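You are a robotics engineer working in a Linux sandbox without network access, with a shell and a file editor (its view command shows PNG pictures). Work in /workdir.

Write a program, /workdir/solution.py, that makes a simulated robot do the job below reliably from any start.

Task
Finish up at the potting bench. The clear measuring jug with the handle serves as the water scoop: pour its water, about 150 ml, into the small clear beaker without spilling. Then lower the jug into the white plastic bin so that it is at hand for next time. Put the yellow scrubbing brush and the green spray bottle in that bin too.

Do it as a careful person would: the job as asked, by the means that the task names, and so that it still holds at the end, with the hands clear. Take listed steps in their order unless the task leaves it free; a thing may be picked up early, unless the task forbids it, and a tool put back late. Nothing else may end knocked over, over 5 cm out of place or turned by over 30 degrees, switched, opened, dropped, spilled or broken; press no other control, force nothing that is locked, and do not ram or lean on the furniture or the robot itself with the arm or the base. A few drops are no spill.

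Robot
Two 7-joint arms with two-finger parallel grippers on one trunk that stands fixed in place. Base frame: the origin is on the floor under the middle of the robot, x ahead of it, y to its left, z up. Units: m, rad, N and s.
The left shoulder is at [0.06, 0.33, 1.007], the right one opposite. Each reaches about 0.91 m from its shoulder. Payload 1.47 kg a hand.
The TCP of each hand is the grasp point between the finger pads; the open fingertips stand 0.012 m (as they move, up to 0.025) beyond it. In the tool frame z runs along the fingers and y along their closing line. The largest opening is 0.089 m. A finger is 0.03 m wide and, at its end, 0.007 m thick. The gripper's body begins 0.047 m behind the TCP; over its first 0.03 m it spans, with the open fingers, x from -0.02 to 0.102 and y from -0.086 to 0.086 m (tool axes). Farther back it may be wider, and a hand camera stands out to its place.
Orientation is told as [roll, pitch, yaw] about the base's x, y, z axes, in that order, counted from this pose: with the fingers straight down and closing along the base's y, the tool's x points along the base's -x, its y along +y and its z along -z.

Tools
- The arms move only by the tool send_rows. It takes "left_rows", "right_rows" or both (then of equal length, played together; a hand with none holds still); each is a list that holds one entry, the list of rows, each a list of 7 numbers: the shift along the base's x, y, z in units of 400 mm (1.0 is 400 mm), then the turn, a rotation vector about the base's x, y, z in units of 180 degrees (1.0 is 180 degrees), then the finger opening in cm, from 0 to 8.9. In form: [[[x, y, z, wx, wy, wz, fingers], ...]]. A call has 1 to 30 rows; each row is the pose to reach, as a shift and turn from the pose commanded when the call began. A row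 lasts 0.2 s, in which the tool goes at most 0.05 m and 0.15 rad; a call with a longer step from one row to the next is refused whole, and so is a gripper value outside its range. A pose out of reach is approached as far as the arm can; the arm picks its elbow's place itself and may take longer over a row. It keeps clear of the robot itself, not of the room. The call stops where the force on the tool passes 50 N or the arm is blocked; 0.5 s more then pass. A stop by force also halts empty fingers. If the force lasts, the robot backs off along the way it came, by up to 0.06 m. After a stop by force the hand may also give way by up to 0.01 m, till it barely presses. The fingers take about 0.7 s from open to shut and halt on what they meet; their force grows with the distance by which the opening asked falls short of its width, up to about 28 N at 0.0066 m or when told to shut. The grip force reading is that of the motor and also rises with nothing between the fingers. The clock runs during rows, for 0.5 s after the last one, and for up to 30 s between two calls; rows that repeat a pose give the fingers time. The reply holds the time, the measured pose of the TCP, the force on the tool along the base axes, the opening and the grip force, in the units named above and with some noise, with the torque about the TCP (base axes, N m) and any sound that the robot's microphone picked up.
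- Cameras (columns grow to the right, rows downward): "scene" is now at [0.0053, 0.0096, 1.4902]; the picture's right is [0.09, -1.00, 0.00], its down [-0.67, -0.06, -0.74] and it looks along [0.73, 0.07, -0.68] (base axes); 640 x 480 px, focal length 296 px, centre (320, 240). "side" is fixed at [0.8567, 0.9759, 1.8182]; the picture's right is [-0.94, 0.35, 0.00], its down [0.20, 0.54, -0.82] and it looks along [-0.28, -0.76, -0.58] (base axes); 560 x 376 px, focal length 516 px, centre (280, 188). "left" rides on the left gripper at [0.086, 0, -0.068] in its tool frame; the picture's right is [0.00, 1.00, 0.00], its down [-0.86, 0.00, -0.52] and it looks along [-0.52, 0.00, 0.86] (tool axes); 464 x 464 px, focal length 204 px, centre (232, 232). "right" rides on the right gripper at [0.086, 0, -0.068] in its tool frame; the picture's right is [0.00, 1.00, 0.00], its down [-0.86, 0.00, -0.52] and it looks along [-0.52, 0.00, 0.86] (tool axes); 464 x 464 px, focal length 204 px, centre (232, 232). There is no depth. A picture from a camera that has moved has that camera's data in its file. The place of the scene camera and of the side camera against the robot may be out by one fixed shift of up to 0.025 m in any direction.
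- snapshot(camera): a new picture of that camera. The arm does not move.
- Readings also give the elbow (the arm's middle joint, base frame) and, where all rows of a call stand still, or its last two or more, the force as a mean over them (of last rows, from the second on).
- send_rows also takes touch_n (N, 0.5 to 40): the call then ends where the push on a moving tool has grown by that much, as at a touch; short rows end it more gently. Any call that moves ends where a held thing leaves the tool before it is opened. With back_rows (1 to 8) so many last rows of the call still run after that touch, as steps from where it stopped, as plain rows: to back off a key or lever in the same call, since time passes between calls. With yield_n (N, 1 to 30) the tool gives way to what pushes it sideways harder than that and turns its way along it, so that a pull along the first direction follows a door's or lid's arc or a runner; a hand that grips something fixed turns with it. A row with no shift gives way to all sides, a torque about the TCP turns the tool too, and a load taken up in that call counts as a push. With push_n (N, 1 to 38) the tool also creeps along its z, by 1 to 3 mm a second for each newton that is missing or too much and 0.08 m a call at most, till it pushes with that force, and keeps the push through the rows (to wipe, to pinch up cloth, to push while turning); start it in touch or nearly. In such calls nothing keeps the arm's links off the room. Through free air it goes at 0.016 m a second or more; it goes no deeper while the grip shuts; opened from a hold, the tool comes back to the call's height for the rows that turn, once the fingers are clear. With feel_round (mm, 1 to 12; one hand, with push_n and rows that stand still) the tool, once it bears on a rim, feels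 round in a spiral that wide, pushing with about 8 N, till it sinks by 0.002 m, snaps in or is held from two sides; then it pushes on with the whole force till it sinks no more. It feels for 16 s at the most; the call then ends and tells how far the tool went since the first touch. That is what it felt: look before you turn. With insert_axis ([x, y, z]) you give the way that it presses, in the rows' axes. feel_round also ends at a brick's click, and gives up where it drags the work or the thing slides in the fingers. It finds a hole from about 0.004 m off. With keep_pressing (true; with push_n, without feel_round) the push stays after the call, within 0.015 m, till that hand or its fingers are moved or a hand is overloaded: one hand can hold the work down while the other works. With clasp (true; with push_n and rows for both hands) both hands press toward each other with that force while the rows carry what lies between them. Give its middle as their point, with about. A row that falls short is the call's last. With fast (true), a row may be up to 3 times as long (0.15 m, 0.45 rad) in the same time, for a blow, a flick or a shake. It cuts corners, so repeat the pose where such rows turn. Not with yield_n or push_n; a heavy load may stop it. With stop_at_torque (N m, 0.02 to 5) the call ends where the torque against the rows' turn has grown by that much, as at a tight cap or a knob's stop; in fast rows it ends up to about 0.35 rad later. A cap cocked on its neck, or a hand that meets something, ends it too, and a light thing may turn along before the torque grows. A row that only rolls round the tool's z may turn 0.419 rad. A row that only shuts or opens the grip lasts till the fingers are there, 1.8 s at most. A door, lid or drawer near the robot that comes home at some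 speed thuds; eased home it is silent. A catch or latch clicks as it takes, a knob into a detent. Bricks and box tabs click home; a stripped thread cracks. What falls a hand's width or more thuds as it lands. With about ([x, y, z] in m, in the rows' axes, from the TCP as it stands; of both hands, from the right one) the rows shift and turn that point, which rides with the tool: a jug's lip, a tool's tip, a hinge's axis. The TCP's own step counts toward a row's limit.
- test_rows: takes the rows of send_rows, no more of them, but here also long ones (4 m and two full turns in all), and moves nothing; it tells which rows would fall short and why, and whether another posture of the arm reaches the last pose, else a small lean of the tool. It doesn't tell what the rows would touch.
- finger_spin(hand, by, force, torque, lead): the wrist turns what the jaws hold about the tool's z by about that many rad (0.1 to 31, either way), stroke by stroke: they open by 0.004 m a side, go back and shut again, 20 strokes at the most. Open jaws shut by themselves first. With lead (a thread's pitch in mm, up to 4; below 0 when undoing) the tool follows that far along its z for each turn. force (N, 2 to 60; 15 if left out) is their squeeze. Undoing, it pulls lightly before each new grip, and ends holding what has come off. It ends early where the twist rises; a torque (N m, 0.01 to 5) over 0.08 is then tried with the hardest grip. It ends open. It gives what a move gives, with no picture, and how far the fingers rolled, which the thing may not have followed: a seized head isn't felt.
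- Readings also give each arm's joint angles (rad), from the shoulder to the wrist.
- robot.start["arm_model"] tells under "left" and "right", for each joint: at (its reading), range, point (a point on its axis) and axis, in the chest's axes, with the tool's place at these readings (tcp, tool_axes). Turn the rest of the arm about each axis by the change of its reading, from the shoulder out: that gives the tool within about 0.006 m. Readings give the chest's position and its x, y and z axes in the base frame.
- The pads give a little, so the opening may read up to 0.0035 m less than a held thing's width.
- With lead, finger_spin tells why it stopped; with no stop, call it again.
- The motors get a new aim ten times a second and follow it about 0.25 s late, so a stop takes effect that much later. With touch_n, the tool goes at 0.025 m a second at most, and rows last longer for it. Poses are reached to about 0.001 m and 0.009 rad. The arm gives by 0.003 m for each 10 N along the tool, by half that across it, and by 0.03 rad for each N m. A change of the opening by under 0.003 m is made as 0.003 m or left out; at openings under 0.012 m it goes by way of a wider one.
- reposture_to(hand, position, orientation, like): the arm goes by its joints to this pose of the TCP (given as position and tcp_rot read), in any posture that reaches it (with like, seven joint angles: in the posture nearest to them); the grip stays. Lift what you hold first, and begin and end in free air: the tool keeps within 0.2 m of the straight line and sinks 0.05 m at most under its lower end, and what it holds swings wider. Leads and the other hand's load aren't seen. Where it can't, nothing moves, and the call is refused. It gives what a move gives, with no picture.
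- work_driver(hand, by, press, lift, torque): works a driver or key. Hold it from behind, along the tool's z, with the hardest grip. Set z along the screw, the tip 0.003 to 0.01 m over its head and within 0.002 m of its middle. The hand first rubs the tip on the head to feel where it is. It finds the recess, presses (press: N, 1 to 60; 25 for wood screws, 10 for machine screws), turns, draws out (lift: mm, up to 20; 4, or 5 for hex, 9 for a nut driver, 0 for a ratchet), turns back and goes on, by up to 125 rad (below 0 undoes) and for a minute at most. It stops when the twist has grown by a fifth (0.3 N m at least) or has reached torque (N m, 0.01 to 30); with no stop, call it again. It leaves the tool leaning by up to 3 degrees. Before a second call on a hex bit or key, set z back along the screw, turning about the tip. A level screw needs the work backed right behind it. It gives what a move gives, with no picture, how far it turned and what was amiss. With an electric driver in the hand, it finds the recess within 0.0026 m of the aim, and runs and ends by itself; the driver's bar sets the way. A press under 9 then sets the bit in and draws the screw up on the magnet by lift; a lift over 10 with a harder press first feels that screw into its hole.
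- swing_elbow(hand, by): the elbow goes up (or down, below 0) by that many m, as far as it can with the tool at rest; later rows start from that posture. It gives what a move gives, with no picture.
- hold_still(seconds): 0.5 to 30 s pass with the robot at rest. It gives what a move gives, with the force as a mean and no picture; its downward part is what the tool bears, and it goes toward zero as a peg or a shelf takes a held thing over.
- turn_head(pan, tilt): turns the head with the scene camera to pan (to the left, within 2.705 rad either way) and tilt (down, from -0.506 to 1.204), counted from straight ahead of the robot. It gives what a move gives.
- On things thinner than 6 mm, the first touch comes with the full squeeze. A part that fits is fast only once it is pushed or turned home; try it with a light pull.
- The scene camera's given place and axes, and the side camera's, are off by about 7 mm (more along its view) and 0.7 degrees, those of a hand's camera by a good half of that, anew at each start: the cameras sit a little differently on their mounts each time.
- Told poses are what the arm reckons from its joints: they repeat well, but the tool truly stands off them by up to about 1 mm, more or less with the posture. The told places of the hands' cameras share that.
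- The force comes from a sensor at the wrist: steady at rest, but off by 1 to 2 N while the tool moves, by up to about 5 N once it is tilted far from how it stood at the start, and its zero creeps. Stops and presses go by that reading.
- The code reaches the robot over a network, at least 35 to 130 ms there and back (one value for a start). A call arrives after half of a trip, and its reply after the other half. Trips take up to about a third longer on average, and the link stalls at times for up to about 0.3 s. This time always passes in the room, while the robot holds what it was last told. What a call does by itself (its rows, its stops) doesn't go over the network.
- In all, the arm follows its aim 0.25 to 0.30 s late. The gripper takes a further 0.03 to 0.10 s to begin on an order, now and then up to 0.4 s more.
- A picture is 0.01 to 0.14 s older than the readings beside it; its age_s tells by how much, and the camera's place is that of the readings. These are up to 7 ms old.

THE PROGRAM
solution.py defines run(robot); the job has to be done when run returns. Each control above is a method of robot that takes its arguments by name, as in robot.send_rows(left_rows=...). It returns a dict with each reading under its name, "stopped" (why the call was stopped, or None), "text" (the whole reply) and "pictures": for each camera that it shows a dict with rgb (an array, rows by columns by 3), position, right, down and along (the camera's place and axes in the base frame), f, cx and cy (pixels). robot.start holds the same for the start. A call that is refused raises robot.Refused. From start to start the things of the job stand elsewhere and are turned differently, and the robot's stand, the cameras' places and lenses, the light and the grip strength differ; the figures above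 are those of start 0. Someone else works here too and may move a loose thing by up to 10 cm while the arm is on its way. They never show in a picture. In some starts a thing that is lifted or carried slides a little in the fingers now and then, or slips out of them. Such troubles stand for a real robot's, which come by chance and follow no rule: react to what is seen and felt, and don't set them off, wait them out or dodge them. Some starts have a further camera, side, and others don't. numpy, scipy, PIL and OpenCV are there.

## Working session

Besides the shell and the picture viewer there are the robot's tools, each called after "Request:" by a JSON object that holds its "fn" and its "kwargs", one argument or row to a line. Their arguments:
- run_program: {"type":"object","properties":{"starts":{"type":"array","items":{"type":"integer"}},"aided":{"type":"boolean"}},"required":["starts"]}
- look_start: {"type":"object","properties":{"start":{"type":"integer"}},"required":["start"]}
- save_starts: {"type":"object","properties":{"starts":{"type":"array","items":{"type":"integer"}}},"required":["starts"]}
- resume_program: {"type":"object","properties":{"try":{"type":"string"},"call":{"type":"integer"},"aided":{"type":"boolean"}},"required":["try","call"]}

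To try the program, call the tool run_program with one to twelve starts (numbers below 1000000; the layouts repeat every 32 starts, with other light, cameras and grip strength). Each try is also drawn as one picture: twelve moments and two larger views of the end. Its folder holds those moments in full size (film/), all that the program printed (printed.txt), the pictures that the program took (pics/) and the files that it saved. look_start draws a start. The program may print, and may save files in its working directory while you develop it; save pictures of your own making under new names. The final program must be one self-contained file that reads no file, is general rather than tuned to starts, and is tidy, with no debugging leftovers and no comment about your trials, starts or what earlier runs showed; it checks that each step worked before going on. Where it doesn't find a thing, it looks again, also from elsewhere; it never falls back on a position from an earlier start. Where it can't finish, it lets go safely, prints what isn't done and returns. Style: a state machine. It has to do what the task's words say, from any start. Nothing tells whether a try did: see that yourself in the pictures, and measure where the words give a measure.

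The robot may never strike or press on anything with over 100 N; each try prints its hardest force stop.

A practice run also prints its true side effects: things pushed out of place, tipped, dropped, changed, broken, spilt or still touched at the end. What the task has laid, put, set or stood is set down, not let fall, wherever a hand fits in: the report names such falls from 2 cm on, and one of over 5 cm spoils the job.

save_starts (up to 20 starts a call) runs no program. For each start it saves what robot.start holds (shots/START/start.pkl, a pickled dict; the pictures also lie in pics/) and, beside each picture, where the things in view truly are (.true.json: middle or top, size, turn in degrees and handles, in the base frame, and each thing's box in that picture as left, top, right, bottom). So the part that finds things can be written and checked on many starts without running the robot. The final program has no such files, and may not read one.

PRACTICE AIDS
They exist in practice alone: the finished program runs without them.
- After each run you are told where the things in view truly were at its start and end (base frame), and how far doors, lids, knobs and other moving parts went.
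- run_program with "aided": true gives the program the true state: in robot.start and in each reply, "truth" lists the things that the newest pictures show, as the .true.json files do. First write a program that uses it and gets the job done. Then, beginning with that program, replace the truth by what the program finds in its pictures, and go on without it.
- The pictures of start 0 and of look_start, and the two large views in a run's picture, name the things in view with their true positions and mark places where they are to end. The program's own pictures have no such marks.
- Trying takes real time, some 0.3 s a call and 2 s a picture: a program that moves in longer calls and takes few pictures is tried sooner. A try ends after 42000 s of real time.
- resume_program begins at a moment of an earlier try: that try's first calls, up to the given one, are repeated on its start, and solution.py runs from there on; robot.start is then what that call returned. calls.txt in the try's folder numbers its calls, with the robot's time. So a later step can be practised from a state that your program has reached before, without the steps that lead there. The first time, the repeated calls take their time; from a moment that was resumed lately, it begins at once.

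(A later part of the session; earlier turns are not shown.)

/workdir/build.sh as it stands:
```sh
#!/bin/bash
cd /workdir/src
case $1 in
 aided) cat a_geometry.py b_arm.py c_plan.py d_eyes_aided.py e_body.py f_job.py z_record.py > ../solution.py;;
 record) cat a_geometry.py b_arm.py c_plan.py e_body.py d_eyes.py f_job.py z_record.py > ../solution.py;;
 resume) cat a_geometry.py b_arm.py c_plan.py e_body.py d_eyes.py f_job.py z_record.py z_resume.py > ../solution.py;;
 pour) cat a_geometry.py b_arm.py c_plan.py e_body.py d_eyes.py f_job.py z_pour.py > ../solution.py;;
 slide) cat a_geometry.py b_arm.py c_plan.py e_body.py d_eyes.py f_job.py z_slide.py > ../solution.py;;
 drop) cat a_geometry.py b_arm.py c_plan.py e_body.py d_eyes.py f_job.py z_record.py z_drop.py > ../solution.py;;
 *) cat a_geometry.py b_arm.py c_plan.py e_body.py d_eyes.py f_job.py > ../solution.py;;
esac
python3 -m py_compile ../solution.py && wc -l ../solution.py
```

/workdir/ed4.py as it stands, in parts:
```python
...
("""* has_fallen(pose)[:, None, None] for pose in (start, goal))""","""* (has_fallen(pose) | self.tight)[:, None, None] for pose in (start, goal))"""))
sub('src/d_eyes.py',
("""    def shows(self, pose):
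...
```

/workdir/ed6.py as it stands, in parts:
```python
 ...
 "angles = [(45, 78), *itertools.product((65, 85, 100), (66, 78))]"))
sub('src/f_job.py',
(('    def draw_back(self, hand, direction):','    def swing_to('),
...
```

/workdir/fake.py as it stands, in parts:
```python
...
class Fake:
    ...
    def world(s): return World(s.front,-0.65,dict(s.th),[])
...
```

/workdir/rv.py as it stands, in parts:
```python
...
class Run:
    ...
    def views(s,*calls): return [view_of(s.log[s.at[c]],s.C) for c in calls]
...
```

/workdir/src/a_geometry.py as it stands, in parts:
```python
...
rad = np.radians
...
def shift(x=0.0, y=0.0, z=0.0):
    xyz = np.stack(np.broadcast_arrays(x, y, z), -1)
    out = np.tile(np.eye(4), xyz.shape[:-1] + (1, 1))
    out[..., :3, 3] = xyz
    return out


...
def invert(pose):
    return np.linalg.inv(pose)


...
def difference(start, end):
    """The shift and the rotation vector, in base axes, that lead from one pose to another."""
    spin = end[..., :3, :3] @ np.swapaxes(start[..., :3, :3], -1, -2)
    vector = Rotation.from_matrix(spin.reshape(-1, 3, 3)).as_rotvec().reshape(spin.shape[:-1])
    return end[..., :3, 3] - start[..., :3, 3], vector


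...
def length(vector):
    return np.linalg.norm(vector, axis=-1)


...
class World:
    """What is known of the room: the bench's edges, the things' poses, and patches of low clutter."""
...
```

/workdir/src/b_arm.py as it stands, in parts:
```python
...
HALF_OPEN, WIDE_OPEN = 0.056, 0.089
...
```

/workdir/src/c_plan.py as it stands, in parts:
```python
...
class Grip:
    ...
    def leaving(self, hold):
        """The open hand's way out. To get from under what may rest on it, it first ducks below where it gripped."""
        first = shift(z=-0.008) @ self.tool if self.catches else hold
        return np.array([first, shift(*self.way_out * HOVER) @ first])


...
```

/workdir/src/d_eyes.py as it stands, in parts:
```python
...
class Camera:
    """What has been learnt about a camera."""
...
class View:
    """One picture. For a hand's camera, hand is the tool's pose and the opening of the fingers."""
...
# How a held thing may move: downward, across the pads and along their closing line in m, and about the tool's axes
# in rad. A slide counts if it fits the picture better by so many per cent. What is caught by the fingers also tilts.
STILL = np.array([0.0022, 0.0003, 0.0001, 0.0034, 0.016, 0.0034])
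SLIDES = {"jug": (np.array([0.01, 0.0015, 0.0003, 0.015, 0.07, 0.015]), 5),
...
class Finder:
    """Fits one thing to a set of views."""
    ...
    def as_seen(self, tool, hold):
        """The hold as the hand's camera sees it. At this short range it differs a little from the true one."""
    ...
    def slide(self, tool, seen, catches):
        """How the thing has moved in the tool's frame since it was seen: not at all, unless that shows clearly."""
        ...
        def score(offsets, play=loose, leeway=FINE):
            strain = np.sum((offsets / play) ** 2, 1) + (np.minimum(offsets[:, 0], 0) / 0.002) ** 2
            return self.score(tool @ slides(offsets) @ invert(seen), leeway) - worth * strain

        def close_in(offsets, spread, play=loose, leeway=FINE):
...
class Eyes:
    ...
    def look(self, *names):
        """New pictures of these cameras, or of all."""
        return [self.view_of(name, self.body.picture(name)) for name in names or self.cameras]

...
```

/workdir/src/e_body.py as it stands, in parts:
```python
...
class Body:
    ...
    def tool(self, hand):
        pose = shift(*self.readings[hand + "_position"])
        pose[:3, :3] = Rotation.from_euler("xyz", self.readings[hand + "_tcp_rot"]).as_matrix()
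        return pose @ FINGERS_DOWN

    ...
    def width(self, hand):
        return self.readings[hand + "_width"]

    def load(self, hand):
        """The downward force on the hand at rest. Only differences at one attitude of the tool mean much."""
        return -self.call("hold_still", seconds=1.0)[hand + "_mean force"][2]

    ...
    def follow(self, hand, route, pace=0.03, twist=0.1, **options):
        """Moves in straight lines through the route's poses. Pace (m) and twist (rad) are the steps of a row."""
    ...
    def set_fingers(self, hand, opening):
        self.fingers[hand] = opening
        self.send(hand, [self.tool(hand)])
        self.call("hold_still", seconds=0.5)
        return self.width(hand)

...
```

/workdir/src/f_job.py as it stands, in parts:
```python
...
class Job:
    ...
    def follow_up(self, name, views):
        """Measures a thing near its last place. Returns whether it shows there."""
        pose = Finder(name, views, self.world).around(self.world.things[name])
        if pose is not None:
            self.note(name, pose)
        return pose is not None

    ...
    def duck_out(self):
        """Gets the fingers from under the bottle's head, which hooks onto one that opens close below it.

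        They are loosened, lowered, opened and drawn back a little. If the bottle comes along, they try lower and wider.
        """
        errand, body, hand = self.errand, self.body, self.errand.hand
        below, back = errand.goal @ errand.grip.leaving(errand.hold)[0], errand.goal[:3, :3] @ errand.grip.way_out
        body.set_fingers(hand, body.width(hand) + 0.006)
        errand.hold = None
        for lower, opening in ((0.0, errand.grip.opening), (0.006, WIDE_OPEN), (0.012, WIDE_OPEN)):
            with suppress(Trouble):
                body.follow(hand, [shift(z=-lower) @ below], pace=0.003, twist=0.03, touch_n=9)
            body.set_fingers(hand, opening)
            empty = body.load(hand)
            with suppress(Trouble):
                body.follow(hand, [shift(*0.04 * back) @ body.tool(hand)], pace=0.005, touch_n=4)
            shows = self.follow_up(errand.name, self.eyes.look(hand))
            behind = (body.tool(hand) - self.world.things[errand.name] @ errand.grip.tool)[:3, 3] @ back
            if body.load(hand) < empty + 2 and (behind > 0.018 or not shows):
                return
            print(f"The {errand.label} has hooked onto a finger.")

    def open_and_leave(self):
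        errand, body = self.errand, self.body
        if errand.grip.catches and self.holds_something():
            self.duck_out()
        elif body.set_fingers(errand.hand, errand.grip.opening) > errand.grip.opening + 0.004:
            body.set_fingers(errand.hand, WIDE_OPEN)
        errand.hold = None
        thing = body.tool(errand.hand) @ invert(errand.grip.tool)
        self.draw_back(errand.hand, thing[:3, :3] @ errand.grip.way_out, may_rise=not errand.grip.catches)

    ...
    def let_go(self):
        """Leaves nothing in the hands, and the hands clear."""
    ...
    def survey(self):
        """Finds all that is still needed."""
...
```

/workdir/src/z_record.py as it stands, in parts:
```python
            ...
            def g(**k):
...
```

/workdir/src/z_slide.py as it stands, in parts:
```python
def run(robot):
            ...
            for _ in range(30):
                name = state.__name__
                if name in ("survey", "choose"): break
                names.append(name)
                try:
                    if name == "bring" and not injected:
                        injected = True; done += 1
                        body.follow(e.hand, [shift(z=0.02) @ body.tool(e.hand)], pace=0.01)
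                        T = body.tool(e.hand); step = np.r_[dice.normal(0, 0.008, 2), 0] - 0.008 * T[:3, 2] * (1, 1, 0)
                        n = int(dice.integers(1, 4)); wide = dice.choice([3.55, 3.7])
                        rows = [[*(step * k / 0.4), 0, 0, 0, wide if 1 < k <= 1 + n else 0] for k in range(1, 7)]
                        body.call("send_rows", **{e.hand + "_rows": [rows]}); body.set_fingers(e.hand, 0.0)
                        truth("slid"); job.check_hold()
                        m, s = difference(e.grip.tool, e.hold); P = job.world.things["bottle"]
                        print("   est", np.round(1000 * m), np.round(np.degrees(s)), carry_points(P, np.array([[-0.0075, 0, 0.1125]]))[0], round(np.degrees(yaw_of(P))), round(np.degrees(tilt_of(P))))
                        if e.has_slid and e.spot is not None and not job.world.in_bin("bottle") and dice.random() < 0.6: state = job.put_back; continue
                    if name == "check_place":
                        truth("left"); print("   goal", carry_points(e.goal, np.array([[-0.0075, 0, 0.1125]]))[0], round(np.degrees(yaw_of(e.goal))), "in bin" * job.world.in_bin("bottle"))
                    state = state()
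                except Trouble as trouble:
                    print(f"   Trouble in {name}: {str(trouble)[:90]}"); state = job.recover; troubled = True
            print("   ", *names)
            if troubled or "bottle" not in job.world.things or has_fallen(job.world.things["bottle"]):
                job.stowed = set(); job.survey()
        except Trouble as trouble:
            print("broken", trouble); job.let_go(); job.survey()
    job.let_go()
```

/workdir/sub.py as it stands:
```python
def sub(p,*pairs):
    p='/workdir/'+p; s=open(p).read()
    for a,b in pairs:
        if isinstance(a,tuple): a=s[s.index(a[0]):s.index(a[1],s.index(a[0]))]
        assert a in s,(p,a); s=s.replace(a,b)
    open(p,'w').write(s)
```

```bash
cd /workdir && cat rv.py && cat > ev_caught.py <<'EOF'
"""ev_caught.py [exec-file]: replays the slide estimate on the recorded collar views."""
from rv import *
if len(sys.argv)>1: exec(open(sys.argv[1]).read())
rows=[]; t0=time.time()
for f in sorted(glob.glob('v/collar/*.pkl')):
    cases=pickle.load(open(f,'rb')); first=None
    if '017_start7' in f: cases=cases[:6]
    for c in cases:
        if c['width']>0.045 or c['cost']>30: continue
        rgb=c['pic']['rgb']; pic={**c['pic'],'rgb':cv2.imdecode(rgb,1) if rgb.ndim==1 else rgb}
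        v=View(pic,Camera(**c['cam']),(c['tool'],c['width'])); F=Finder('bottle',[v],World(**c['world'])); tool=c['tool']; g=c['grip']
        if c['seen'] is None or first is None or not np.allclose(first[0],g):
            if c['seen'] is None: first=(g,F.as_seen(tool,g)); continue
            first=(g,c['seen'])
        m,s=difference(np.eye(4),invert(tool)@c['true']@g)
        moved=length(m)>0.005 or length(s)>rad(5)
        if not moved and len(sys.argv)<3 and (c['call']%4): continue
        D=F.slide(tool,first[1],True); P=tool@D@invert(g)
        em,es=difference(np.eye(4),D); foot=length(P[:3,3]-c['true'][:3,3]); axis=np.degrees(np.arccos(np.clip(P[:3,2]@c['true'][:3,2],-1,1)))
        rows.append((moved,1000*foot,axis))
        if moved or length(em)>0: print(c['run'],c['call'],'a',round(np.degrees(np.arctan2(-g[1,2],-g[0,2]))),'true',np.round(1000*m),np.round(np.degrees(s)),'est',np.round(1000*em),np.round(np.degrees(es)),f'foot {1000*foot:.0f} axis {axis:.0f}')
r=np.array(rows,float)
for k in (0,1): print('moved' if k else 'still',(r[:,0]==k).sum(),'foot mean/max',r[r[:,0]==k,1].mean().round(1),r[r[:,0]==k,1].max().round(1),'axis mean/max',r[r[:,0]==k,2].mean().round(1),r[r[:,0]==k,2].max().round(1))
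print(round(time.time()-t0),'s')
EOF
./build.sh && export OMP_NUM_THREADS=1 && timeout 560 python3 ev_caught.py
```

```text
"""Helpers to replay the perception of a recorded run (solution.py namespace from src)."""
import pickle, json, glob, time, sys
exec(''.join(open(f'/workdir/src/{f}.py').read() for f in ('a_geometry','b_arm','c_plan','e_body','d_eyes','f_job')))
np.set_printoptions(precision=3,suppress=True,linewidth=200)
from ld import load_log
from PIL import Image
from mont import mont
NAMES={'measuring jug':('jug',-0.015),'lab beaker':('beaker',0.002),'linen basket':('bin',0),'bench brush':('brush',0),'plant mister':('bottle',0.0075)}
TN={v[0]:k for k,v in NAMES.items()}
CEN={'jug':(0.015,0,0.0725),'brush':(0,0,0.042),'bottle':(-0.0075,0,0.1125),'bin':(0,0,.05),'beaker':(-0.002,0,.0475)}; HAN={'jug':(0.0955,0,0.08),'brush':(-0.0098,0,0.075)}
def true_things(lst):
    out={}
    for t in lst:
        if t['name'] in NAMES:
            n,dx=NAMES[t['name']]; out[n]=place(t['centre'][0],t['centre'][1],t.get('foot_top_z',[BENCH])[0],rad(t['yaw']))@shift(dx,0,0)
    return out
def tool_of(r,hand):
    pose = shift(*r[hand + "_position"]); pose[:3, :3] = Rotation.from_euler("xyz", r[hand + "_tcp_rot"]).as_matrix()
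    return pose @ FINGERS_DOWN
def view_of(e,C):
    c=e['camera']; return View(e['pic'],C[c],None if c=='scene' else (tool_of(e['readings'],c),e['readings'][c+'_width']))
def errs(n,P,t):
    o=[np.round((carry_points(P,np.array([CEN[n]]))[0]-t['centre'])*1000).astype(int)]
    if n in HAN: o.append(np.round((carry_points(P,np.array([HAN[n]]))[0]-t['handles'][0])*1000).astype(int))
    return np.hstack(o+[round(np.degrees(tilt_of(P)))-t.get('tilt',0)])
def short(n,P,truth):
    t=[t for t in truth or [] if t['name']==TN[n]]
    if P is None: return 'None'
    if not t: return '?'
    a=errs(n,P,t[0]); return f'{np.abs(a[:-1]).max()}/{a[-1]}'
def overlay(v,rgb,items,scale=1,col=(0,255,255)):
    im=cv2.resize(rgb,None,fx=scale,fy=scale,interpolation=cv2.INTER_CUBIC).copy()
    for name,P in items:
      if SHAPES[name].parts:
        for _,part in SHAPES[name].parts:
            px=(v.project(carry_points(P,part))+0.5)*scale-0.5
            cv2.polylines(im,[cv2.convexHull(np.round(np.clip(px,-3000,3000)*8).astype(np.int32))],True,col,1,cv2.LINE_AA,3)
      else:
        for c in LOOKS[name].curves:
            px=(v.project(carry_points(P,c.points))+0.5)*scale-0.5
            for p in px: cv2.circle(im,tuple(int(x) for x in np.round(np.clip(p,-3000,3000))),1,col,-1)
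    return im
def crop(v,im,point,scale,size=400):
    c=((v.project(np.array([point]))[0]+0.5)*scale).astype(int)
    return Image.fromarray(im).crop((c[0]-size//2,c[1]-size//2,c[0]+size//2,c[1]+size//2))
class Run:
    def __init__(s,d):
        s.st,s.log=load_log('/workdir/runs/'+d); s.d=d
        s.at={e['call']:i for i,e in enumerate(s.log)}
        cams=[e['cams'] for e in s.log if e.get('cams')]
        if cams: s.C={c:Camera(**k) for c,k in cams[-1].items()}
        else:
            s.C={c:Camera() for c in ('left','right','scene')}
            eyes=Eyes.__new__(Eyes); eyes.first_views=[View(s.st['pictures'][h],s.C[h],(tool_of(s.st,h),s.st[h+'_width'])) for h in HANDS]
            eyes.get_bearings([view_of(e,s.C) for e in s.log[:3]])
    def views(s,*calls): return [view_of(s.log[s.at[c]],s.C) for c in calls]
    def e(s,call): return s.log[s.at[call]]
    def world(s,call): return World(**s.e(call)['world'])
    def truth(s,*calls): return [t for c in calls for t in s.e(c)['truth'] or []]
    def groups(s):
        out=[]
        for e in s.log:
            if out and e['call']==out[-1][-1]+1 and e['camera'] not in [s.e(c)['camera'] for c in out[-1]] and s.e(out[-1][-1])['camera']!='scene' and s.e(out[-1][0])['camera']=='left': out[-1].append(e['call'])
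            else: out.append([e['call']])
        return out
    def state(s,call): return [t for t in s.e(call)['tags'] if t not in('call','picture','look','g','<listcomp>','<module>','run')]
from scipy.optimize import least_squares
SIZE={'jug':(0.173,0.12,0.145),'brush':(0.163,0.063,0.084),'bottle':(0.099,0.053,0.225)}
def true_pose(n,t,guess):
    corners=np.array(CEN[n])+combinations(*[(-a/2,a/2) for a in t['size']]).T
    def pose(x): return advance(guess,x[:3],x[3:])
    def res(x):
        P=pose(x); r=[*(carry_points(P,np.array([CEN[n]]))[0]-t['centre'])/0.0004,(np.degrees(tilt_of(P))-t.get('tilt',0))/0.4]
        if n in HAN and t.get('handles'): r+=[*(carry_points(P,np.array([HAN[n]]))[0]-t['handles'][0])/0.0004]
        if np.degrees(tilt_of(P))<50: r.append(np.degrees(wrap(yaw_of(P)-rad(t['yaw'])))/0.6)
        if 'foot_top_z' in t:
            z=carry_points(P,corners)[:,2]; r+=[(z.min()-t['foot_top_z'][0])/0.0005,(z.max()-t['foot_top_z'][1])/0.0005]
        return np.r_[r,x[3:]/0.3]
    s=least_squares(res,np.zeros(6),x_scale=[.001]*3+[.01]*3); return pose(s.x),np.abs(s.fun).max()
2081 ../solution.py
015_start2 108 a -25 true [-5.  0. -3.] [ 1.  0. -0.] est [0. 0. 0.] [0. 0. 0.] foot 6 axis 0
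015_start3 107 a -85 true [-1. -1. -6.] [-5. -0.  1.] est [0. 0. 0.] [0. 0. 0.] foot 7 axis 0
015_start3 109 a -85 true [-2. -2. -5.] [-5. -0.  1.] est [0. 0. 0.] [0. 0. 0.] foot 6 axis 0
015_start5 152 a 45 true [-13.  -1.  -5.] [ 1. -8.  3.] est [-14.  -0.   0.] [-0. -7.  2.] foot 8 axis 1
015_start8 126 a 85 true [-2.  3. -4.] [ 5. -0. -1.] est [0. 0. 0.] [0. 0. 0.] foot 6 axis 0
015_start9 108 a -25 true [-2. -0. -5.] [-1.  0. -1.] est [0. 0. 0.] [0. 0. 0.] foot 6 axis 1
016_start15 156 a -85 true [-2. -1. -5.] [-5. -1.  1.] est [0. 0. 0.] [0. 0. 0.] foot 7 axis 1
016_start15 158 a -85 true [-2. -0. -5.] [-5. -1.  1.] est [0. 0. 0.] [0. 0. 0.] foot 9 axis 1
016_start20 109 a 85 true [-1.  2. -5.] [ 4. -0. -1.] est [0. 0. 0.] [0. 0. 0.] foot 5 axis 0
016_start4 106 a 85 true [-1.  2. -5.] [ 4.  0. -1.] est [0. 0. 0.] [0. 0. 0.] foot 5 axis 0
016_start4 108 a 85 true [-1.  3. -5.] [ 4.  0. -2.] est [0. 0. 0.] [0. 0. 0.] foot 8 axis 1
017_start16 152 a -100 true [-1. -1. -2.] [-7. -0.  2.] est [0. 0. 0.] [0. 0. 0.] foot 3 axis 0
017_start16 154 a -100 true [-1. -1. -2.] [-7. -0.  2.] est [0. 0. 0.] [0. 0. 0.] foot 3 axis 0
017_start23 152 a -85 true [-2. -2. -3.] [-5. -0.  1.] est [0. 0. 0.] [0. 0. 0.] foot 4 axis 0
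017_start23 154 a -85 true [-2. -2. -3.] [-5.  0.  1.] est [0. 0. 0.] [0. 0. 0.] foot 3 axis 0
017_start24 124 a 25 true [-1.  0. -5.] [ 0.  0. -0.] est [0. 0. 0.] [0. 0. 0.] foot 4 axis 0
017_start25 167 a -85 true [-1. -1. -5.] [-3.  0.  1.] est [0. 0. 0.] [0. 0. 0.] foot 5 axis 0
017_start25 169 a -85 true [-1. -1. -5.] [-3.  0.  1.] est [0. 0. 0.] [0. 0. 0.] foot 5 axis 0
017_start26 267 a -65 true [-1. -1. -6.] [-3. -1.  1.] est [0. 0. 0.] [0. 0. 0.] foot 9 axis 1
017_start26 269 a -65 true [-1.  0. -6.] [-3. -1.  1.] est [0. 0. 0.] [0. 0. 0.] foot 9 axis 1
017_start29 167 a -25 true [-14.  -0. -12.] [ -1. -16.  -0.] est [-16.  -0.  -3.] [  1. -12.   1.] foot 19 axis 4
017_start31 191 a -100 true [-17.  -0.  -2.] [-7. -6. -6.] est [-18.  -1.  -0.] [-2. -5. -7.] foot 4 axis 1
017_start7 200 a 25 true [-16.   2.  -4.] [ 12. -27.   4.] est [-17.   0.   4.] [  4. -25.   6.] foot 16 axis 3
017_start7 204 a 25 true [-17.   2.  -4.] [ 13. -26.   3.] est [-17.  -0.   4.] [  3. -25.   7.] foot 15 axis 4
017_start7 210 a 25 true [-16.   2.  -4.] [ 13. -26.   2.] est [-18.  -1.   5.] [  3. -25.   7.] foot 18 axis 5
022_start1 135 a -25 true [-1.  0. -5.] [-1.  0.  0.] est [0. 0. 0.] [0. 0. 0.] foot 5 axis 0
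022_start1 137 a -25 true [-1.  0. -5.] [-1.  0.  0.] est [0. 0. 0.] [0. 0. 0.] foot 5 axis 0
022_start1 139 a -25 true [-11.   0.  -4.] [ 2. -5. -0.] est [-12.   0.   2.] [ 4. -4.  2.] foot 11 axis 3
022_start1 143 a -25 true [-10.   0.  -6.] [ 2. -4. -1.] est [0. 0. 0.] [0. 0. 0.] foot 19 axis 4
022_start21 114 a -45 true [-9.  0. -3.] [-0. -2. -1.] est [-12.   0.   2.] [ 0. -4.  1.] foot 6 axis 2
022_start21 118 a -45 true [-10.  -0.  -3.] [-1. -3. -0.] est [-12.   0.   2.] [ 0. -4.  1.] foot 4 axis 2
022_start26 129 a -65 true [-2. -1. -5.] [-2.  0.  0.] est [0. 0. 0.] [0. 0. 0.] foot 4 axis 0
022_start26 133 a -65 true [-5. -1. -3.] [-2. -0.  1.] est [0. 0. 0.] [0. 0. 0.] foot 6 axis 0
022_start27 182 a 25 true [-2.  1. -6.] [-1.  0.  0.] est [0. 0. 0.] [0. 0. 0.] foot 6 axis 0
022_start27 184 a 25 true [-2.  1. -6.] [-1.  0.  0.] est [0. 0. 0.] [0. 0. 0.] foot 6 axis 0
022_start27 186 a 25 true [-3.  1. -6.] [-0. -0. -0.] est [0. 0. 0.] [0. 0. 0.] foot 7 axis 0
022_start31 115 a -100 true [-1. -2. -2.] [-7.  0.  1.] est [0. 0. 0.] [0. 0. 0.] foot 3 axis 0
022_start31 117 a -100 true [ 0. -2. -2.] [-7. -0.  2.] est [0. 0. 0.] [0. 0. 0.] foot 2 axis 0
022_start31 119 a -100 true [-0. -2. -2.] [-6. -0.  1.] est [0. 0. 0.] [0. 0. 0.] foot 3 axis 0
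022_start35 144 a -85 true [-1. -2. -4.] [-5. -0.  1.] est [0. 0. 0.] [0. 0. 0.] foot 5 axis 0
022_start35 146 a -85 true [-1. -2. -4.] [-5. -0.  1.] est [0. 0. 0.] [0. 0. 0.] foot 5 axis 0
022_start35 148 a -85 true [-1. -2. -3.] [-5. -1.  1.] est [0. 0. 0.] [0. 0. 0.] foot 5 axis 1
023_start13 111 a -100 true [-5. -1. -2.] [-5. -1.  3.] est [0. 0. 0.] [0. 0. 0.] foot 7 axis 1
023_start13 113 a -100 true [-4. -2. -2.] [-6. -1.  3.] est [0. 0. 0.] [0. 0. 0.] foot 7 axis 1
023_start13 115 a -100 true [-5. -2. -2.] [-6. -0.  3.] est [0. 0. 0.] [0. 0. 0.] foot 6 axis 0
023_start16 113 a -100 true [-4. -1.  2.] [-4. -3.  2.] est [-6.  0. -1.] [-3.  4. -1.] foot 15 axis 7
023_start16 115 a -100 true [-3. -1.  3.] [-4. -4.  2.] est [-5. -1.  2.] [-4.  8.  0.] foot 29 axis 12
023_start16 117 a -100 true [-7. -2. -1.] [-3.  4.  2.] est [-8. -0. -0.] [-3.  4.  0.] foot 5 axis 1
023_start6 115 a 100 true [-1.  2. -3.] [ 9.  0. -2.] est [0. 0. 0.] [0. 0. 0.] foot 3 axis 0
023_start6 117 a 100 true [-0.  3. -4.] [ 9. -0. -2.] est [0. 0. 0.] [0. 0. 0.] foot 4 axis 0
023_start6 119 a 100 true [-0.  2. -4.] [ 8. -0. -2.] est [0. 0. 0.] [0. 0. 0.] foot 4 axis 1
023_start62 144 a 65 true [-1.  0. -6.] [ 0. -0. -0.] est [0. 0. 0.] [0. 0. 0.] foot 6 axis 0
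023_start62 146 a 65 true [-2.  1. -6.] [ 0. -0. -0.] est [0. 0. 0.] [0. 0. 0.] foot 6 axis 0
023_start62 148 a 65 true [-1.  0. -5.] [ 1. -0. -1.] est [0. 0. 0.] [0. 0. 0.] foot 6 axis 0
023_start68 109 a 85 true [-15.  -2.  -5.] [-1. -7.  6.] est [-17.  -0.  -0.] [-1. -6.  7.] foot 9 axis 2
023_start68 144 a 85 true [-16.  -1.   0.] [-14.  -6.   2.] est [-16.  -0.   2.] [-3. -4.  2.] foot 9 axis 3
023_start68 148 a 85 true [-15.  -2.  -1.] [-14.  -5.   2.] est [-15.  -0.   1.] [-4. -4.  2.] foot 6 axis 2
023_start70 119 a 100 true [-1.  2. -3.] [ 7.  0. -1.] est [0. 0. 0.] [0. 0. 0.] foot 3 axis 0
023_start70 121 a 100 true [-1.  2. -3.] [ 6.  0. -1.] est [0. 0. 0.] [0. 0. 0.] foot 4 axis 0
023_start70 123 a 100 true [-0.  2. -4.] [ 6. -0. -1.] est [0. 0. 0.] [0. 0. 0.] foot 4 axis 0
023_start77 110 a -100 true [-1. -2.  1.] [-4. -3.  2.] est [0. 0. 0.] [0. 0. 0.] foot 8 axis 3
023_start77 112 a -100 true [-1. -2.  1.] [-5. -4.  2.] est [-4. -0. -1.] [-1.  4.  4.] foot 19 axis 9
023_start77 114 a -100 true [-5. -1. -2.] [-4.  1.  3.] est [-5. -0.  1.] [-1.  6.  4.] foot 16 axis 5
023_start79 151 a 100 true [-4.  1. -4.] [ 1. -0. -0.] est [0. 0. 0.] [0. 0. 0.] foot 6 axis 0
025_start3210 181 a -25 true [-13.  -0. -10.] [  0. -15.  -0.] est [-16.   0.  -2.] [ -0. -15.   0.] foot 10 axis 1
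025_start3210 185 a -25 true [-13.   0. -11.] [  0. -15.   1.] est [-18.  -0.  -1.] [  0. -13.   1.] foot 15 axis 2
still 16 foot mean/max 4.0 6.6 axis mean/max 0.3 1.2
moved 66 foot mean/max 7.6 29.5 axis mean/max 1.4 12.1
61 s
```

```bash
cd /workdir && cp -r src old/src_v12a && python3 - <<'EOF'
from sub import sub
sub('src/d_eyes.py',
("""# in rad. A slide counts if it fits the picture better by so many per cent. What is caught by the fingers also tilts.
""","""# in rad. A slide counts if it fits the picture better by so many per cent. Nothing slides upward. What is caught by
# the fingers also tilts: it comes to lie on their sloping edges, with its foot toward the hand.
"""),
("""            strain = np.sum((offsets / play) ** 2, 1) + (np.minimum(offsets[:, 0], 0) / 0.002) ** 2
""","""            strain = np.sum((offsets / play) ** 2, 1) + (np.minimum(offsets[:, 0], 0) / 0.002) ** 2
            strain += catches * (np.maximum(offsets[:, 4], 0) / 0.03) ** 2
"""))
EOF
export OMP_NUM_THREADS=1; timeout 560 python3 ev_caught.py | grep -v "est \[0. 0. 0.\] \[0. 0. 0.\] foot . axis"
```

```text
015_start5 152 a 45 true [-13.  -1.  -5.] [ 1. -8.  3.] est [-14.  -0.   0.] [-0. -7.  2.] foot 8 axis 1
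017_start29 167 a -25 true [-14.  -0. -12.] [ -1. -16.  -0.] est [-16.  -0.  -3.] [  1. -12.   1.] foot 20 axis 4
017_start31 191 a -100 true [-17.  -0.  -2.] [-7. -6. -6.] est [-18.  -0.  -0.] [-2. -5. -7.] foot 4 axis 1
017_start7 200 a 25 true [-16.   2.  -4.] [ 12. -27.   4.] est [-17.   0.   4.] [  4. -25.   6.] foot 16 axis 3
017_start7 204 a 25 true [-17.   2.  -4.] [ 13. -26.   3.] est [-17.  -0.   4.] [  3. -25.   7.] foot 15 axis 4
017_start7 210 a 25 true [-16.   2.  -4.] [ 13. -26.   2.] est [-18.  -1.   5.] [  3. -25.   7.] foot 18 axis 5
022_start1 139 a -25 true [-11.   0.  -4.] [ 2. -5. -0.] est [-12.   1.   2.] [ 3. -4.  1.] foot 10 axis 2
022_start1 143 a -25 true [-10.   0.  -6.] [ 2. -4. -1.] est [0. 0. 0.] [0. 0. 0.] foot 19 axis 4
022_start21 114 a -45 true [-9.  0. -3.] [-0. -2. -1.] est [-11.   0.   1.] [ 1. -4.  1.] foot 7 axis 2
022_start21 118 a -45 true [-10.  -0.  -3.] [-1. -3. -0.] est [-12.   0.   2.] [ 0. -4.  1.] foot 4 axis 2
023_start13 115 a -100 true [-5. -2. -2.] [-6. -0.  3.] est [-4. -1. -1.] [-5.  1.  1.] foot 4 axis 1
023_start16 113 a -100 true [-4. -1.  2.] [-4. -3.  2.] est [-7. -1. -2.] [-2.  2.  0.] foot 9 axis 5
023_start16 115 a -100 true [-3. -1.  3.] [-4. -4.  2.] est [-7. -1. -2.] [-2.  2.  0.] foot 10 axis 6
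023_start16 117 a -100 true [-7. -2. -1.] [-3.  4.  2.] est [-8. -0. -1.] [-1.  2.  0.] foot 6 axis 2
023_start68 109 a 85 true [-15.  -2.  -5.] [-1. -7.  6.] est [-17.   0.  -0.] [-0. -3.  5.] foot 16 axis 4
023_start68 144 a 85 true [-16.  -1.   0.] [-14.  -6.   2.] est [-16.  -0.   1.] [-1. -4.  2.] foot 10 axis 3
023_start68 148 a 85 true [-15.  -2.  -1.] [-14.  -5.   2.] est [-16.  -0.   2.] [-5. -4.  2.] foot 7 axis 1
023_start77 112 a -100 true [-1. -2.  1.] [-5. -4.  2.] est [-5. -0. -2.] [-1.  2.  4.] foot 13 axis 7
023_start77 114 a -100 true [-5. -1. -2.] [-4.  1.  3.] est [-7. -1. -3.] [-1.  1.  3.] foot 5 axis 1
025_start3210 181 a -25 true [-13.  -0. -10.] [  0. -15.  -0.] est [-17.  -1.  -2.] [  0. -14.   2.] foot 12 axis 2
025_start3210 185 a -25 true [-13.   0. -11.] [  0. -15.   1.] est [-17.  -0.  -2.] [  0. -13.   2.] foot 14 axis 2
still 16 foot mean/max 4.0 6.6 axis mean/max 0.3 1.2
moved 66 foot mean/max 7.1 20.4 axis mean/max 1.3 6.9
61 s
```

```bash
cd /workdir && python3 - <<'EOF'
from sub import sub
sub('src/f_job.py',
(('        They are loosened, lowered, opened and drawn back a little.','    def open_and_leave'),
'''        They are loosened, lowered, opened and drawn back a little. If the bottle has come along, they shed it.
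        """
        errand, body, hand = self.errand, self.body, self.errand.hand
        below, back = errand.goal @ errand.grip.leaving(errand.hold)[0], errand.goal[:3, :3] @ errand.grip.way_out
        body.set_fingers(hand, body.width(hand) + 0.006)
        errand.hold = None
        with suppress(Trouble):
            body.follow(hand, [below], pace=0.003, twist=0.03, touch_n=9)
        body.set_fingers(hand, errand.grip.opening)
        with suppress(Trouble):
            body.follow(hand, [shift(*0.05 * back) @ body.tool(hand)], pace=0.005, touch_n=4)
        shows = self.follow_up(errand.name, self.eyes.look(hand))
        if shows and (body.tool(hand) - self.world.things[errand.name] @ errand.grip.tool)[:3, 3] @ back < 0.012:
            print(f"The {errand.label} has hooked onto a finger.")
            body.set_fingers(hand, WIDE_OPEN)
            with suppress(Trouble):
                body.follow(hand, [shift(z=-0.008) @ body.tool(hand)], pace=0.003, touch_n=9)

'''))
sub('src/z_slide.py',
("step = np.r_[dice.normal(0, 0.008, 2), 0] - 0.008 * T[:3, 2] * (1, 1, 0)","step = np.r_[dice.normal(0, 0.002, 2), 0] - 0.002 * T[:3, 2] * (1, 1, 0)"),
('''            print("broken", trouble); job.let_go(); job.survey()''','''            print("broken", trouble); job.let_go()
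            try: job.survey()
            except Trouble: break'''))
EOF
sed -n '/def duck_out/,/def swing_to/p' src/f_job.py; cat src/c_plan.py | sed -n 220,410p
```

```text
    def duck_out(self):
        """Gets the fingers from under the bottle's head, which hooks onto one that opens close below it.

        They are loosened, lowered, opened and drawn back a little. If the bottle has come along, they shed it.
        """
        errand, body, hand = self.errand, self.body, self.errand.hand
        below, back = errand.goal @ errand.grip.leaving(errand.hold)[0], errand.goal[:3, :3] @ errand.grip.way_out
        body.set_fingers(hand, body.width(hand) + 0.006)
        errand.hold = None
        with suppress(Trouble):
            body.follow(hand, [below], pace=0.003, twist=0.03, touch_n=9)
        body.set_fingers(hand, errand.grip.opening)
        with suppress(Trouble):
            body.follow(hand, [shift(*0.05 * back) @ body.tool(hand)], pace=0.005, touch_n=4)
        shows = self.follow_up(errand.name, self.eyes.look(hand))
        if shows and (body.tool(hand) - self.world.things[errand.name] @ errand.grip.tool)[:3, 3] @ back < 0.012:
            print(f"The {errand.label} has hooked onto a finger.")
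            body.set_fingers(hand, WIDE_OPEN)
            with suppress(Trouble):
                body.follow(hand, [shift(z=-0.008) @ body.tool(hand)], pace=0.003, touch_n=9)

    def open_and_leave(self):
        errand, body = self.errand, self.body
        if errand.grip.catches and self.holds_something():
            self.duck_out()
        elif body.set_fingers(errand.hand, errand.grip.opening) > errand.grip.opening + 0.004:
            body.set_fingers(errand.hand, WIDE_OPEN)
        errand.hold = None
        thing = body.tool(errand.hand) @ invert(errand.grip.tool)
        self.draw_back(errand.hand, thing[:3, :3] @ errand.grip.way_out, may_rise=not errand.grip.catches)

    def swing_to(self, hand, joints):

    def raised(self, joints):
        """The same postures with the shoulder drawn back, which lifts the hand."""
        joints = joints.copy()
        joints[..., 1] = np.clip(FARTHEST_BACK, joints[..., 1] - 0.45, joints[..., 1])
        return joints

    def swings(self, start, ends):
        """For each end posture, the postures to pass on a clear way to it, or None."""
        start = np.tile(start, (len(ends), 1))
        ways = [None] * len(ends)
        for stops in ([], [self.raised(ends)], [self.raised(start), self.raised(ends)]):
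            todo = np.flatnonzero([way is None for way in ways])
            if len(todo):
                chain = [posture[todo] for posture in [start, *stops, ends]]
                gap = np.min([self.swing_gap(a, b) for a, b in zip(chain, chain[1:])], 0)
                need = np.minimum(0.04, np.minimum(self.gap(chain[0], standing=True),
                                                   self.gap(chain[-1], standing=True)) - 0.005)
                for k in np.flatnonzero(gap > np.maximum(need, 0.0)):
                    ways[todo[k]] = [posture[k] for posture in chain[1:]]
        return ways

    def takes(self, grips, start, count=40):
        """Ways to come from the start posture and grip the thing where it stands."""
        pose, count = self.world.things[self.name], count * self.breadth
        tools = np.array([grip.tool for grip in grips])
        index, joints = self.arm.postures(pose @ tools)
        plans = Plans(choice=index, grip=tools[index], joints=joints, gripping=joints.copy(),
                      cost=np.array([grip.cost for grip in grips])[index] + 0.2 * np.abs(joints[:, 2]))
        if len(plans):
            plans = plans[self.gap(joints, standing=True) > self.margin]
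        hovers = pose @ np.array([grip.backed_off(HOVER) for grip in grips])
        plans = self.play(plans, hovers[plans.choice, None], standing=True)
        plans = plans[plans.joints[:, 1] > FARTHEST_BACK]
        plans = plans.best(2 * count, plans.choice)
        plans.hover, plans.joints = plans.joints, plans.gripping
        plans = plans[np.array([way is not None for way in self.swings(start, plans.hover)], bool)]
        plans.leaving = np.array([grip.leaving(grip.tool) for grip in grips])[plans.choice]
        return plans.best(count, plans.choice)

    def attitudes(self, start, goal, shares):
        """The thing's tilt on the way, without its yaw and with its lowest point at zero: (count, shares, 4, 4)."""
        first, last = (difference(turn_z(yaw_of(pose)), pose)[1][:, None] @ turn_z(yaw_of(pose))[:, :3, :3]
                       * (has_fallen(pose) | self.tight)[:, None, None] for pose in (start, goal))
        tilted = turn(first + shares[:, None] * (last - first))
        return shift(z=-SHAPES[self.name].lowest(tilted)) @ tilted

    def carries(self, plans, heights, shorts, count):
        """Adds the carry to each alternative's goal: up, over while turning either way round, and down.

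        The high part may end short of the goal, which saves reach. The most promising are played through.
        """
        if not len(plans):
            return plans
        shares = np.linspace(0, 1, 4)
        plans.start = self.arm.forward(plans.joints)[0] @ invert(plans.grip)
        plans.tilted_grips = self.attitudes(plans.start, plans.goal, shares) @ plans.grip[:, None]
        level, short, long_way = combinations(range(len(heights)), shorts, (0, 1))
        height, height_cost = np.array(heights)[level.astype(int)].T
        plans = plans.branch(height=height, height_cost=height_cost, short=short, long_way=long_way > 0)
        swing = wrap(yaw_of(plans.goal) - yaw_of(plans.start))
        plans.swing = np.where(plans.long_way, swing - np.copysign(2 * np.pi, swing), swing)
        plans = plans[np.abs(plans.swing) < 4.5]
        first, last = (plans.start @ plans.grip)[:, None, :2, 3], (plans.goal @ plans.grip)[:, None, :2, 3]
        outward = last - self.arm.shoulder[:2]
        last = last - plans.short[:, None, None] * outward / length(outward)[..., None]
        yaws = yaw_of(plans.start)[:, None] + shares * plans.swing[:, None]
        over = place(0, 0, BENCH + plans.height[:, None], yaws) @ plans.tilted_grips
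        over[..., :2, 3] = first + shares[:, None] * (last - first)
        down = np.stack([shift(z=plans.last_drop) @ plans.goal, plans.goal], 1) @ plans.grip[:, None]
        plans.route = np.concatenate([over, down], 1)
        over_edge = self.world.front + 0.04 - (plans.route @ invert(plans.grip)[:, None])[..., 0, 3].min(1)
        plans.cost = plans.cost + plans.height_cost + 8 * plans.short + 30 * np.maximum(over_edge, 0)
        stretch = self.stretch(plans.route).max(1)
        guess = (0.4 * np.abs(plans.swing) + 3 * stretch ** 2)[stretch < 1]
        plans = plans[stretch < 1]
        plans = plans.best(count, plans.kind * 10 + np.round(50 * plans.height), guess)
        return self.play(plans, plans.route, holding=True)

    def hand_fits(self, plans, poses):
        """The alternatives in which hand, wrist and thing are clear and in reach with the thing at these poses."""
        tools = poses @ plans.grip
        balls = np.vstack([HAND_BALLS, WRIST_BALLS])
        good = self.stretch(tools) < 1
        if good.any():
            good[good] = clearance(carry_points(tools[good], balls[:, :3]), balls[:, 3], self.room) > self.margin
        return good

    def thing_gap(self, poses):
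        return clearance(carry_points(poses, SHAPES[self.name].points), 0.0, self.around)

    def pours(self, plans, count=8):
        """Adds the carry to the beaker and the pour, which ends where it began."""
        beaker = self.world.things["beaker"]
        heading, extra = combinations(rad(np.arange(0, 360, 15)), (0.0, 0.012))
        free = np.all([self.thing_gap(pouring_pose(beaker, heading, extra, tilt)) > 0.006
                       for tilt in POUR_PATH[:, 0]], 0)
        if not (free.any() and len(plans)):
            return plans[:0]
        plans = plans.branch(heading=heading[free], extra=extra[free], last_drop=np.zeros(free.sum()))
        plans.cost = plans.cost + 200 * plans.extra
        for tilt in POUR_PATH[::-1, 0]:
            plans.goal = pouring_pose(beaker, plans.heading, plans.extra, tilt)
            plans = plans[self.hand_fits(plans, plans.goal)]
        plans.kind = plans.choice * 100 + np.round(plans.heading / rad(30))
        plans = self.carries(plans, OVER_BENCH, (0.0,), 1200)
        if not len(plans):
            return plans
        plans.at_beaker = plans.joints
        route = [pouring_pose(beaker, plans.heading, plans.extra, tilt) @ plans.grip for tilt in POUR_PATH[:, 0]]
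        plans = self.play(plans, np.stack(route, 1), holding=True)
        plans.joints = plans.at_beaker
        return self.priced_to_the_bin(plans.best(count, plans.choice))

    def priced_to_the_bin(self, pours):
        """The pours, best first, with the cost of stowing the jug afterwards: at once, or after a new grip."""
        pours.number = np.arange(len(pours))
        stows, costs = self.stows(pours), pours.cost + REGRIP_COST
        if len(stows):
            np.minimum.at(costs, stows.number, stows.cost)
        pours.cost = costs
        return pours.best(len(pours))

    def sets_down(self, plans, spots, costs, heights, shorts):
        """Adds the carry to one of the spots (poses of the thing), and the way out of the open hand."""
        if not (len(plans) and len(spots)):
            return plans[:0]
        plans = plans.branch(goal=spots, spot_cost=costs, kind=cell_of(spots),
                             last_drop=np.full(len(spots), LAST_DROP))
        plans.cost = plans.cost + plans.spot_cost
        plans = plans[self.hand_fits(plans, plans.goal)]
        plans = self.carries(plans.best(6000, plans.kind), heights, shorts, 1500)
        if not len(plans):
            return plans
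        plans = self.play(plans, plans.goal[:, None] @ plans.leaving)
        return plans.best(200, plans.kind)

    def stows(self, plans):
        """Adds the carry to a free spot in the bin. Only what has fallen over may be laid there."""
        x, y, yaw = combinations(np.linspace(-0.11, 0.11, 15), np.linspace(-0.14, 0.14, 19), np.arange(12) * rad(30))
        spots = self.world.things["bin"] @ place(x, y, BIN_FLOOR, yaw)
        if has_fallen(self.world.things[self.name]):
            spots = np.vstack([spots] + [spots @ attitude for attitude in SHAPES[self.name].lying()])
        spots = spots[self.world.within_walls(self.name, spots)]
        spots = spots[self.thing_gap(spots) > self.margin + 0.006] if len(spots) else spots
        return self.sets_down(plans, spots, LYING_COST * has_fallen(spots), OVER_RIM, (0.0, 0.05))

    def stands_up(self, plans):
        """Adds the move that raises a lying thing to a stand, while its foot bears on the bench and may slide."""
        pose, shares = self.world.things[self.name], np.linspace(0, 1, 9)[1:]
        x, y, swing = combinations((-0.24, -0.16, -0.08, 0, 0.08), np.linspace(-0.16, 0.16, 5),
                                   rad(np.arange(-150, 151, 30)))[..., None]
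        paths = place(pose[0, 3] + shares * x, pose[1, 3] + shares * y, BENCH + BIN_FLOOR,
                      yaw_of(pose) + shares * swing) @ self.attitudes(pose[None], np.eye(4)[None], shares)
        effort = (8 * np.hypot(x, y) + 0.5 * np.abs(swing))[:, 0] + 25 * self.near_edge(paths[:, -1, :2, 3])
        plans = plans.branch(path=paths, goal=paths[:, -1], effort=effort)
        plans.cost, plans.route = plans.cost + plans.effort, plans.path @ plans.grip[:, None]
        plans = self.play(plans, plans.route, holding=True)
        return self.play(plans, plans.goal[:, None] @ plans.leaving) if len(plans) else plans

    def near_edge(self, spots):
        """By how much these spots (x, y) are too near the bench's edge for a thing that may topple."""
        return np.maximum(0.2 - np.min(spots - (self.world.front, self.world.right_end), 1), 0)

    def low_moves(self, plans):
        """Adds a straight carry close over the bench, to where a fall from higher up would do little harm."""
        tool = self.arm.forward(plans.joints)[0][0]
        thing = tool @ invert(plans.grip[0])
        x, y = combinations(*[np.linspace(-0.24, 0.24, 17)] * 2)
        moves = shift(x, y, BENCH + OVER_BENCH[0][0] - SHAPES[self.name].lowest(thing))
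        middles = carry_points(moves @ thing, SHAPES[self.name].middle)[:, 0, :2]
        on_beaker = 0.2 - length(middles - self.world.things.get("beaker", np.eye(4))[:2, 3])
        out_of_reach = length(np.abs(middles) - np.abs(self.arm.shoulder[:2])) - EASY_REACH
        plans = plans.branch(via=moves @ tool)
        harm = self.near_edge(middles) + np.maximum(on_beaker, 0) + np.maximum(out_of_reach, 0)
        plans.cost = plans.cost + 25 * harm + 4 * np.hypot(x, y)
        return self.play(plans, plans.via[:, None], holding=True).best(6)

    def shifts(self, plans, handy):
        """Adds the carry to a free spot on the bench, if possible near the handy place."""
        x, y, yaw = combinations(self.world.front + np.arange(0.08, 0.45, 0.04), np.arange(-0.44, 0.5, 0.04),
                                 rad(np.arange(0, 360, 30)))
        spots = place(x, y, BENCH, yaw)
        points = carry_points(spots, SHAPES[self.name].points)
        gap = self.thing_gap(spots)
        on_bench = points[..., 0].min(1) > self.world.front + 0.01
        free = on_bench & (gap > 0.025) & ~self.world.within_walls(self.name, spots)
        costs = 12 * length(spots[:, :2, 3] - handy) + 30 * (0.06 - gap)
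        return self.sets_down(plans, spots[free], costs[free], OVER_BENCH, (0.0,))
```

```bash
cd /workdir && export OMP_NUM_THREADS=1 && ./build.sh && timeout 400 python3 fake.py 0 1 2 3 4 5 6 2>&1 | tail -30; ./build.sh slide; echo '{"angles":[45,85,65,100,45,85],"trials":8,"seed":5}' > exp.json
```

```text
2082 ../solution.py
1 OK [1, 1, 1] [] ['collarl[0.77 0.19]'] 1.1/8(2s) 3.6/7(1s) 2.2/2(0s) calls 91 rows 475 pics 44 16s
2 OK [1, 1, 1] [] ['collarl[0.73 0.17]'] 2.4/9(3s) 1.8/6(2s) 2.7/3(0s) calls 91 rows 461 pics 44 18s
3 OK [1, 1, 1] [] ['collarl[0.7  0.17]'] 1.1/6(2s) 1.8/4(1s) 1.3/1(0s) calls 90 rows 453 pics 44 20s
4 OK [1, 1, 1] [] ['collarl[0.8  0.37]'] 2.3/12(1s) 3.8/7(1s) 2.3/2(0s) calls 89 rows 472 pics 44 8s
5 OK [1, 1, 1] [] ['collarr[ 0.84 -0.03]'] 1.2/10(8s) 2.9/9(3s) 1.2/1(0s) calls 91 rows 479 pics 43 32s
6 OK [1, 1, 1] [] ['collarl[0.71 0.15]'] 1.9/11(3s) 2.6/9(2s) 3.6/4(0s) calls 93 rows 471 pics 44 25s
2164 ../solution.py
```

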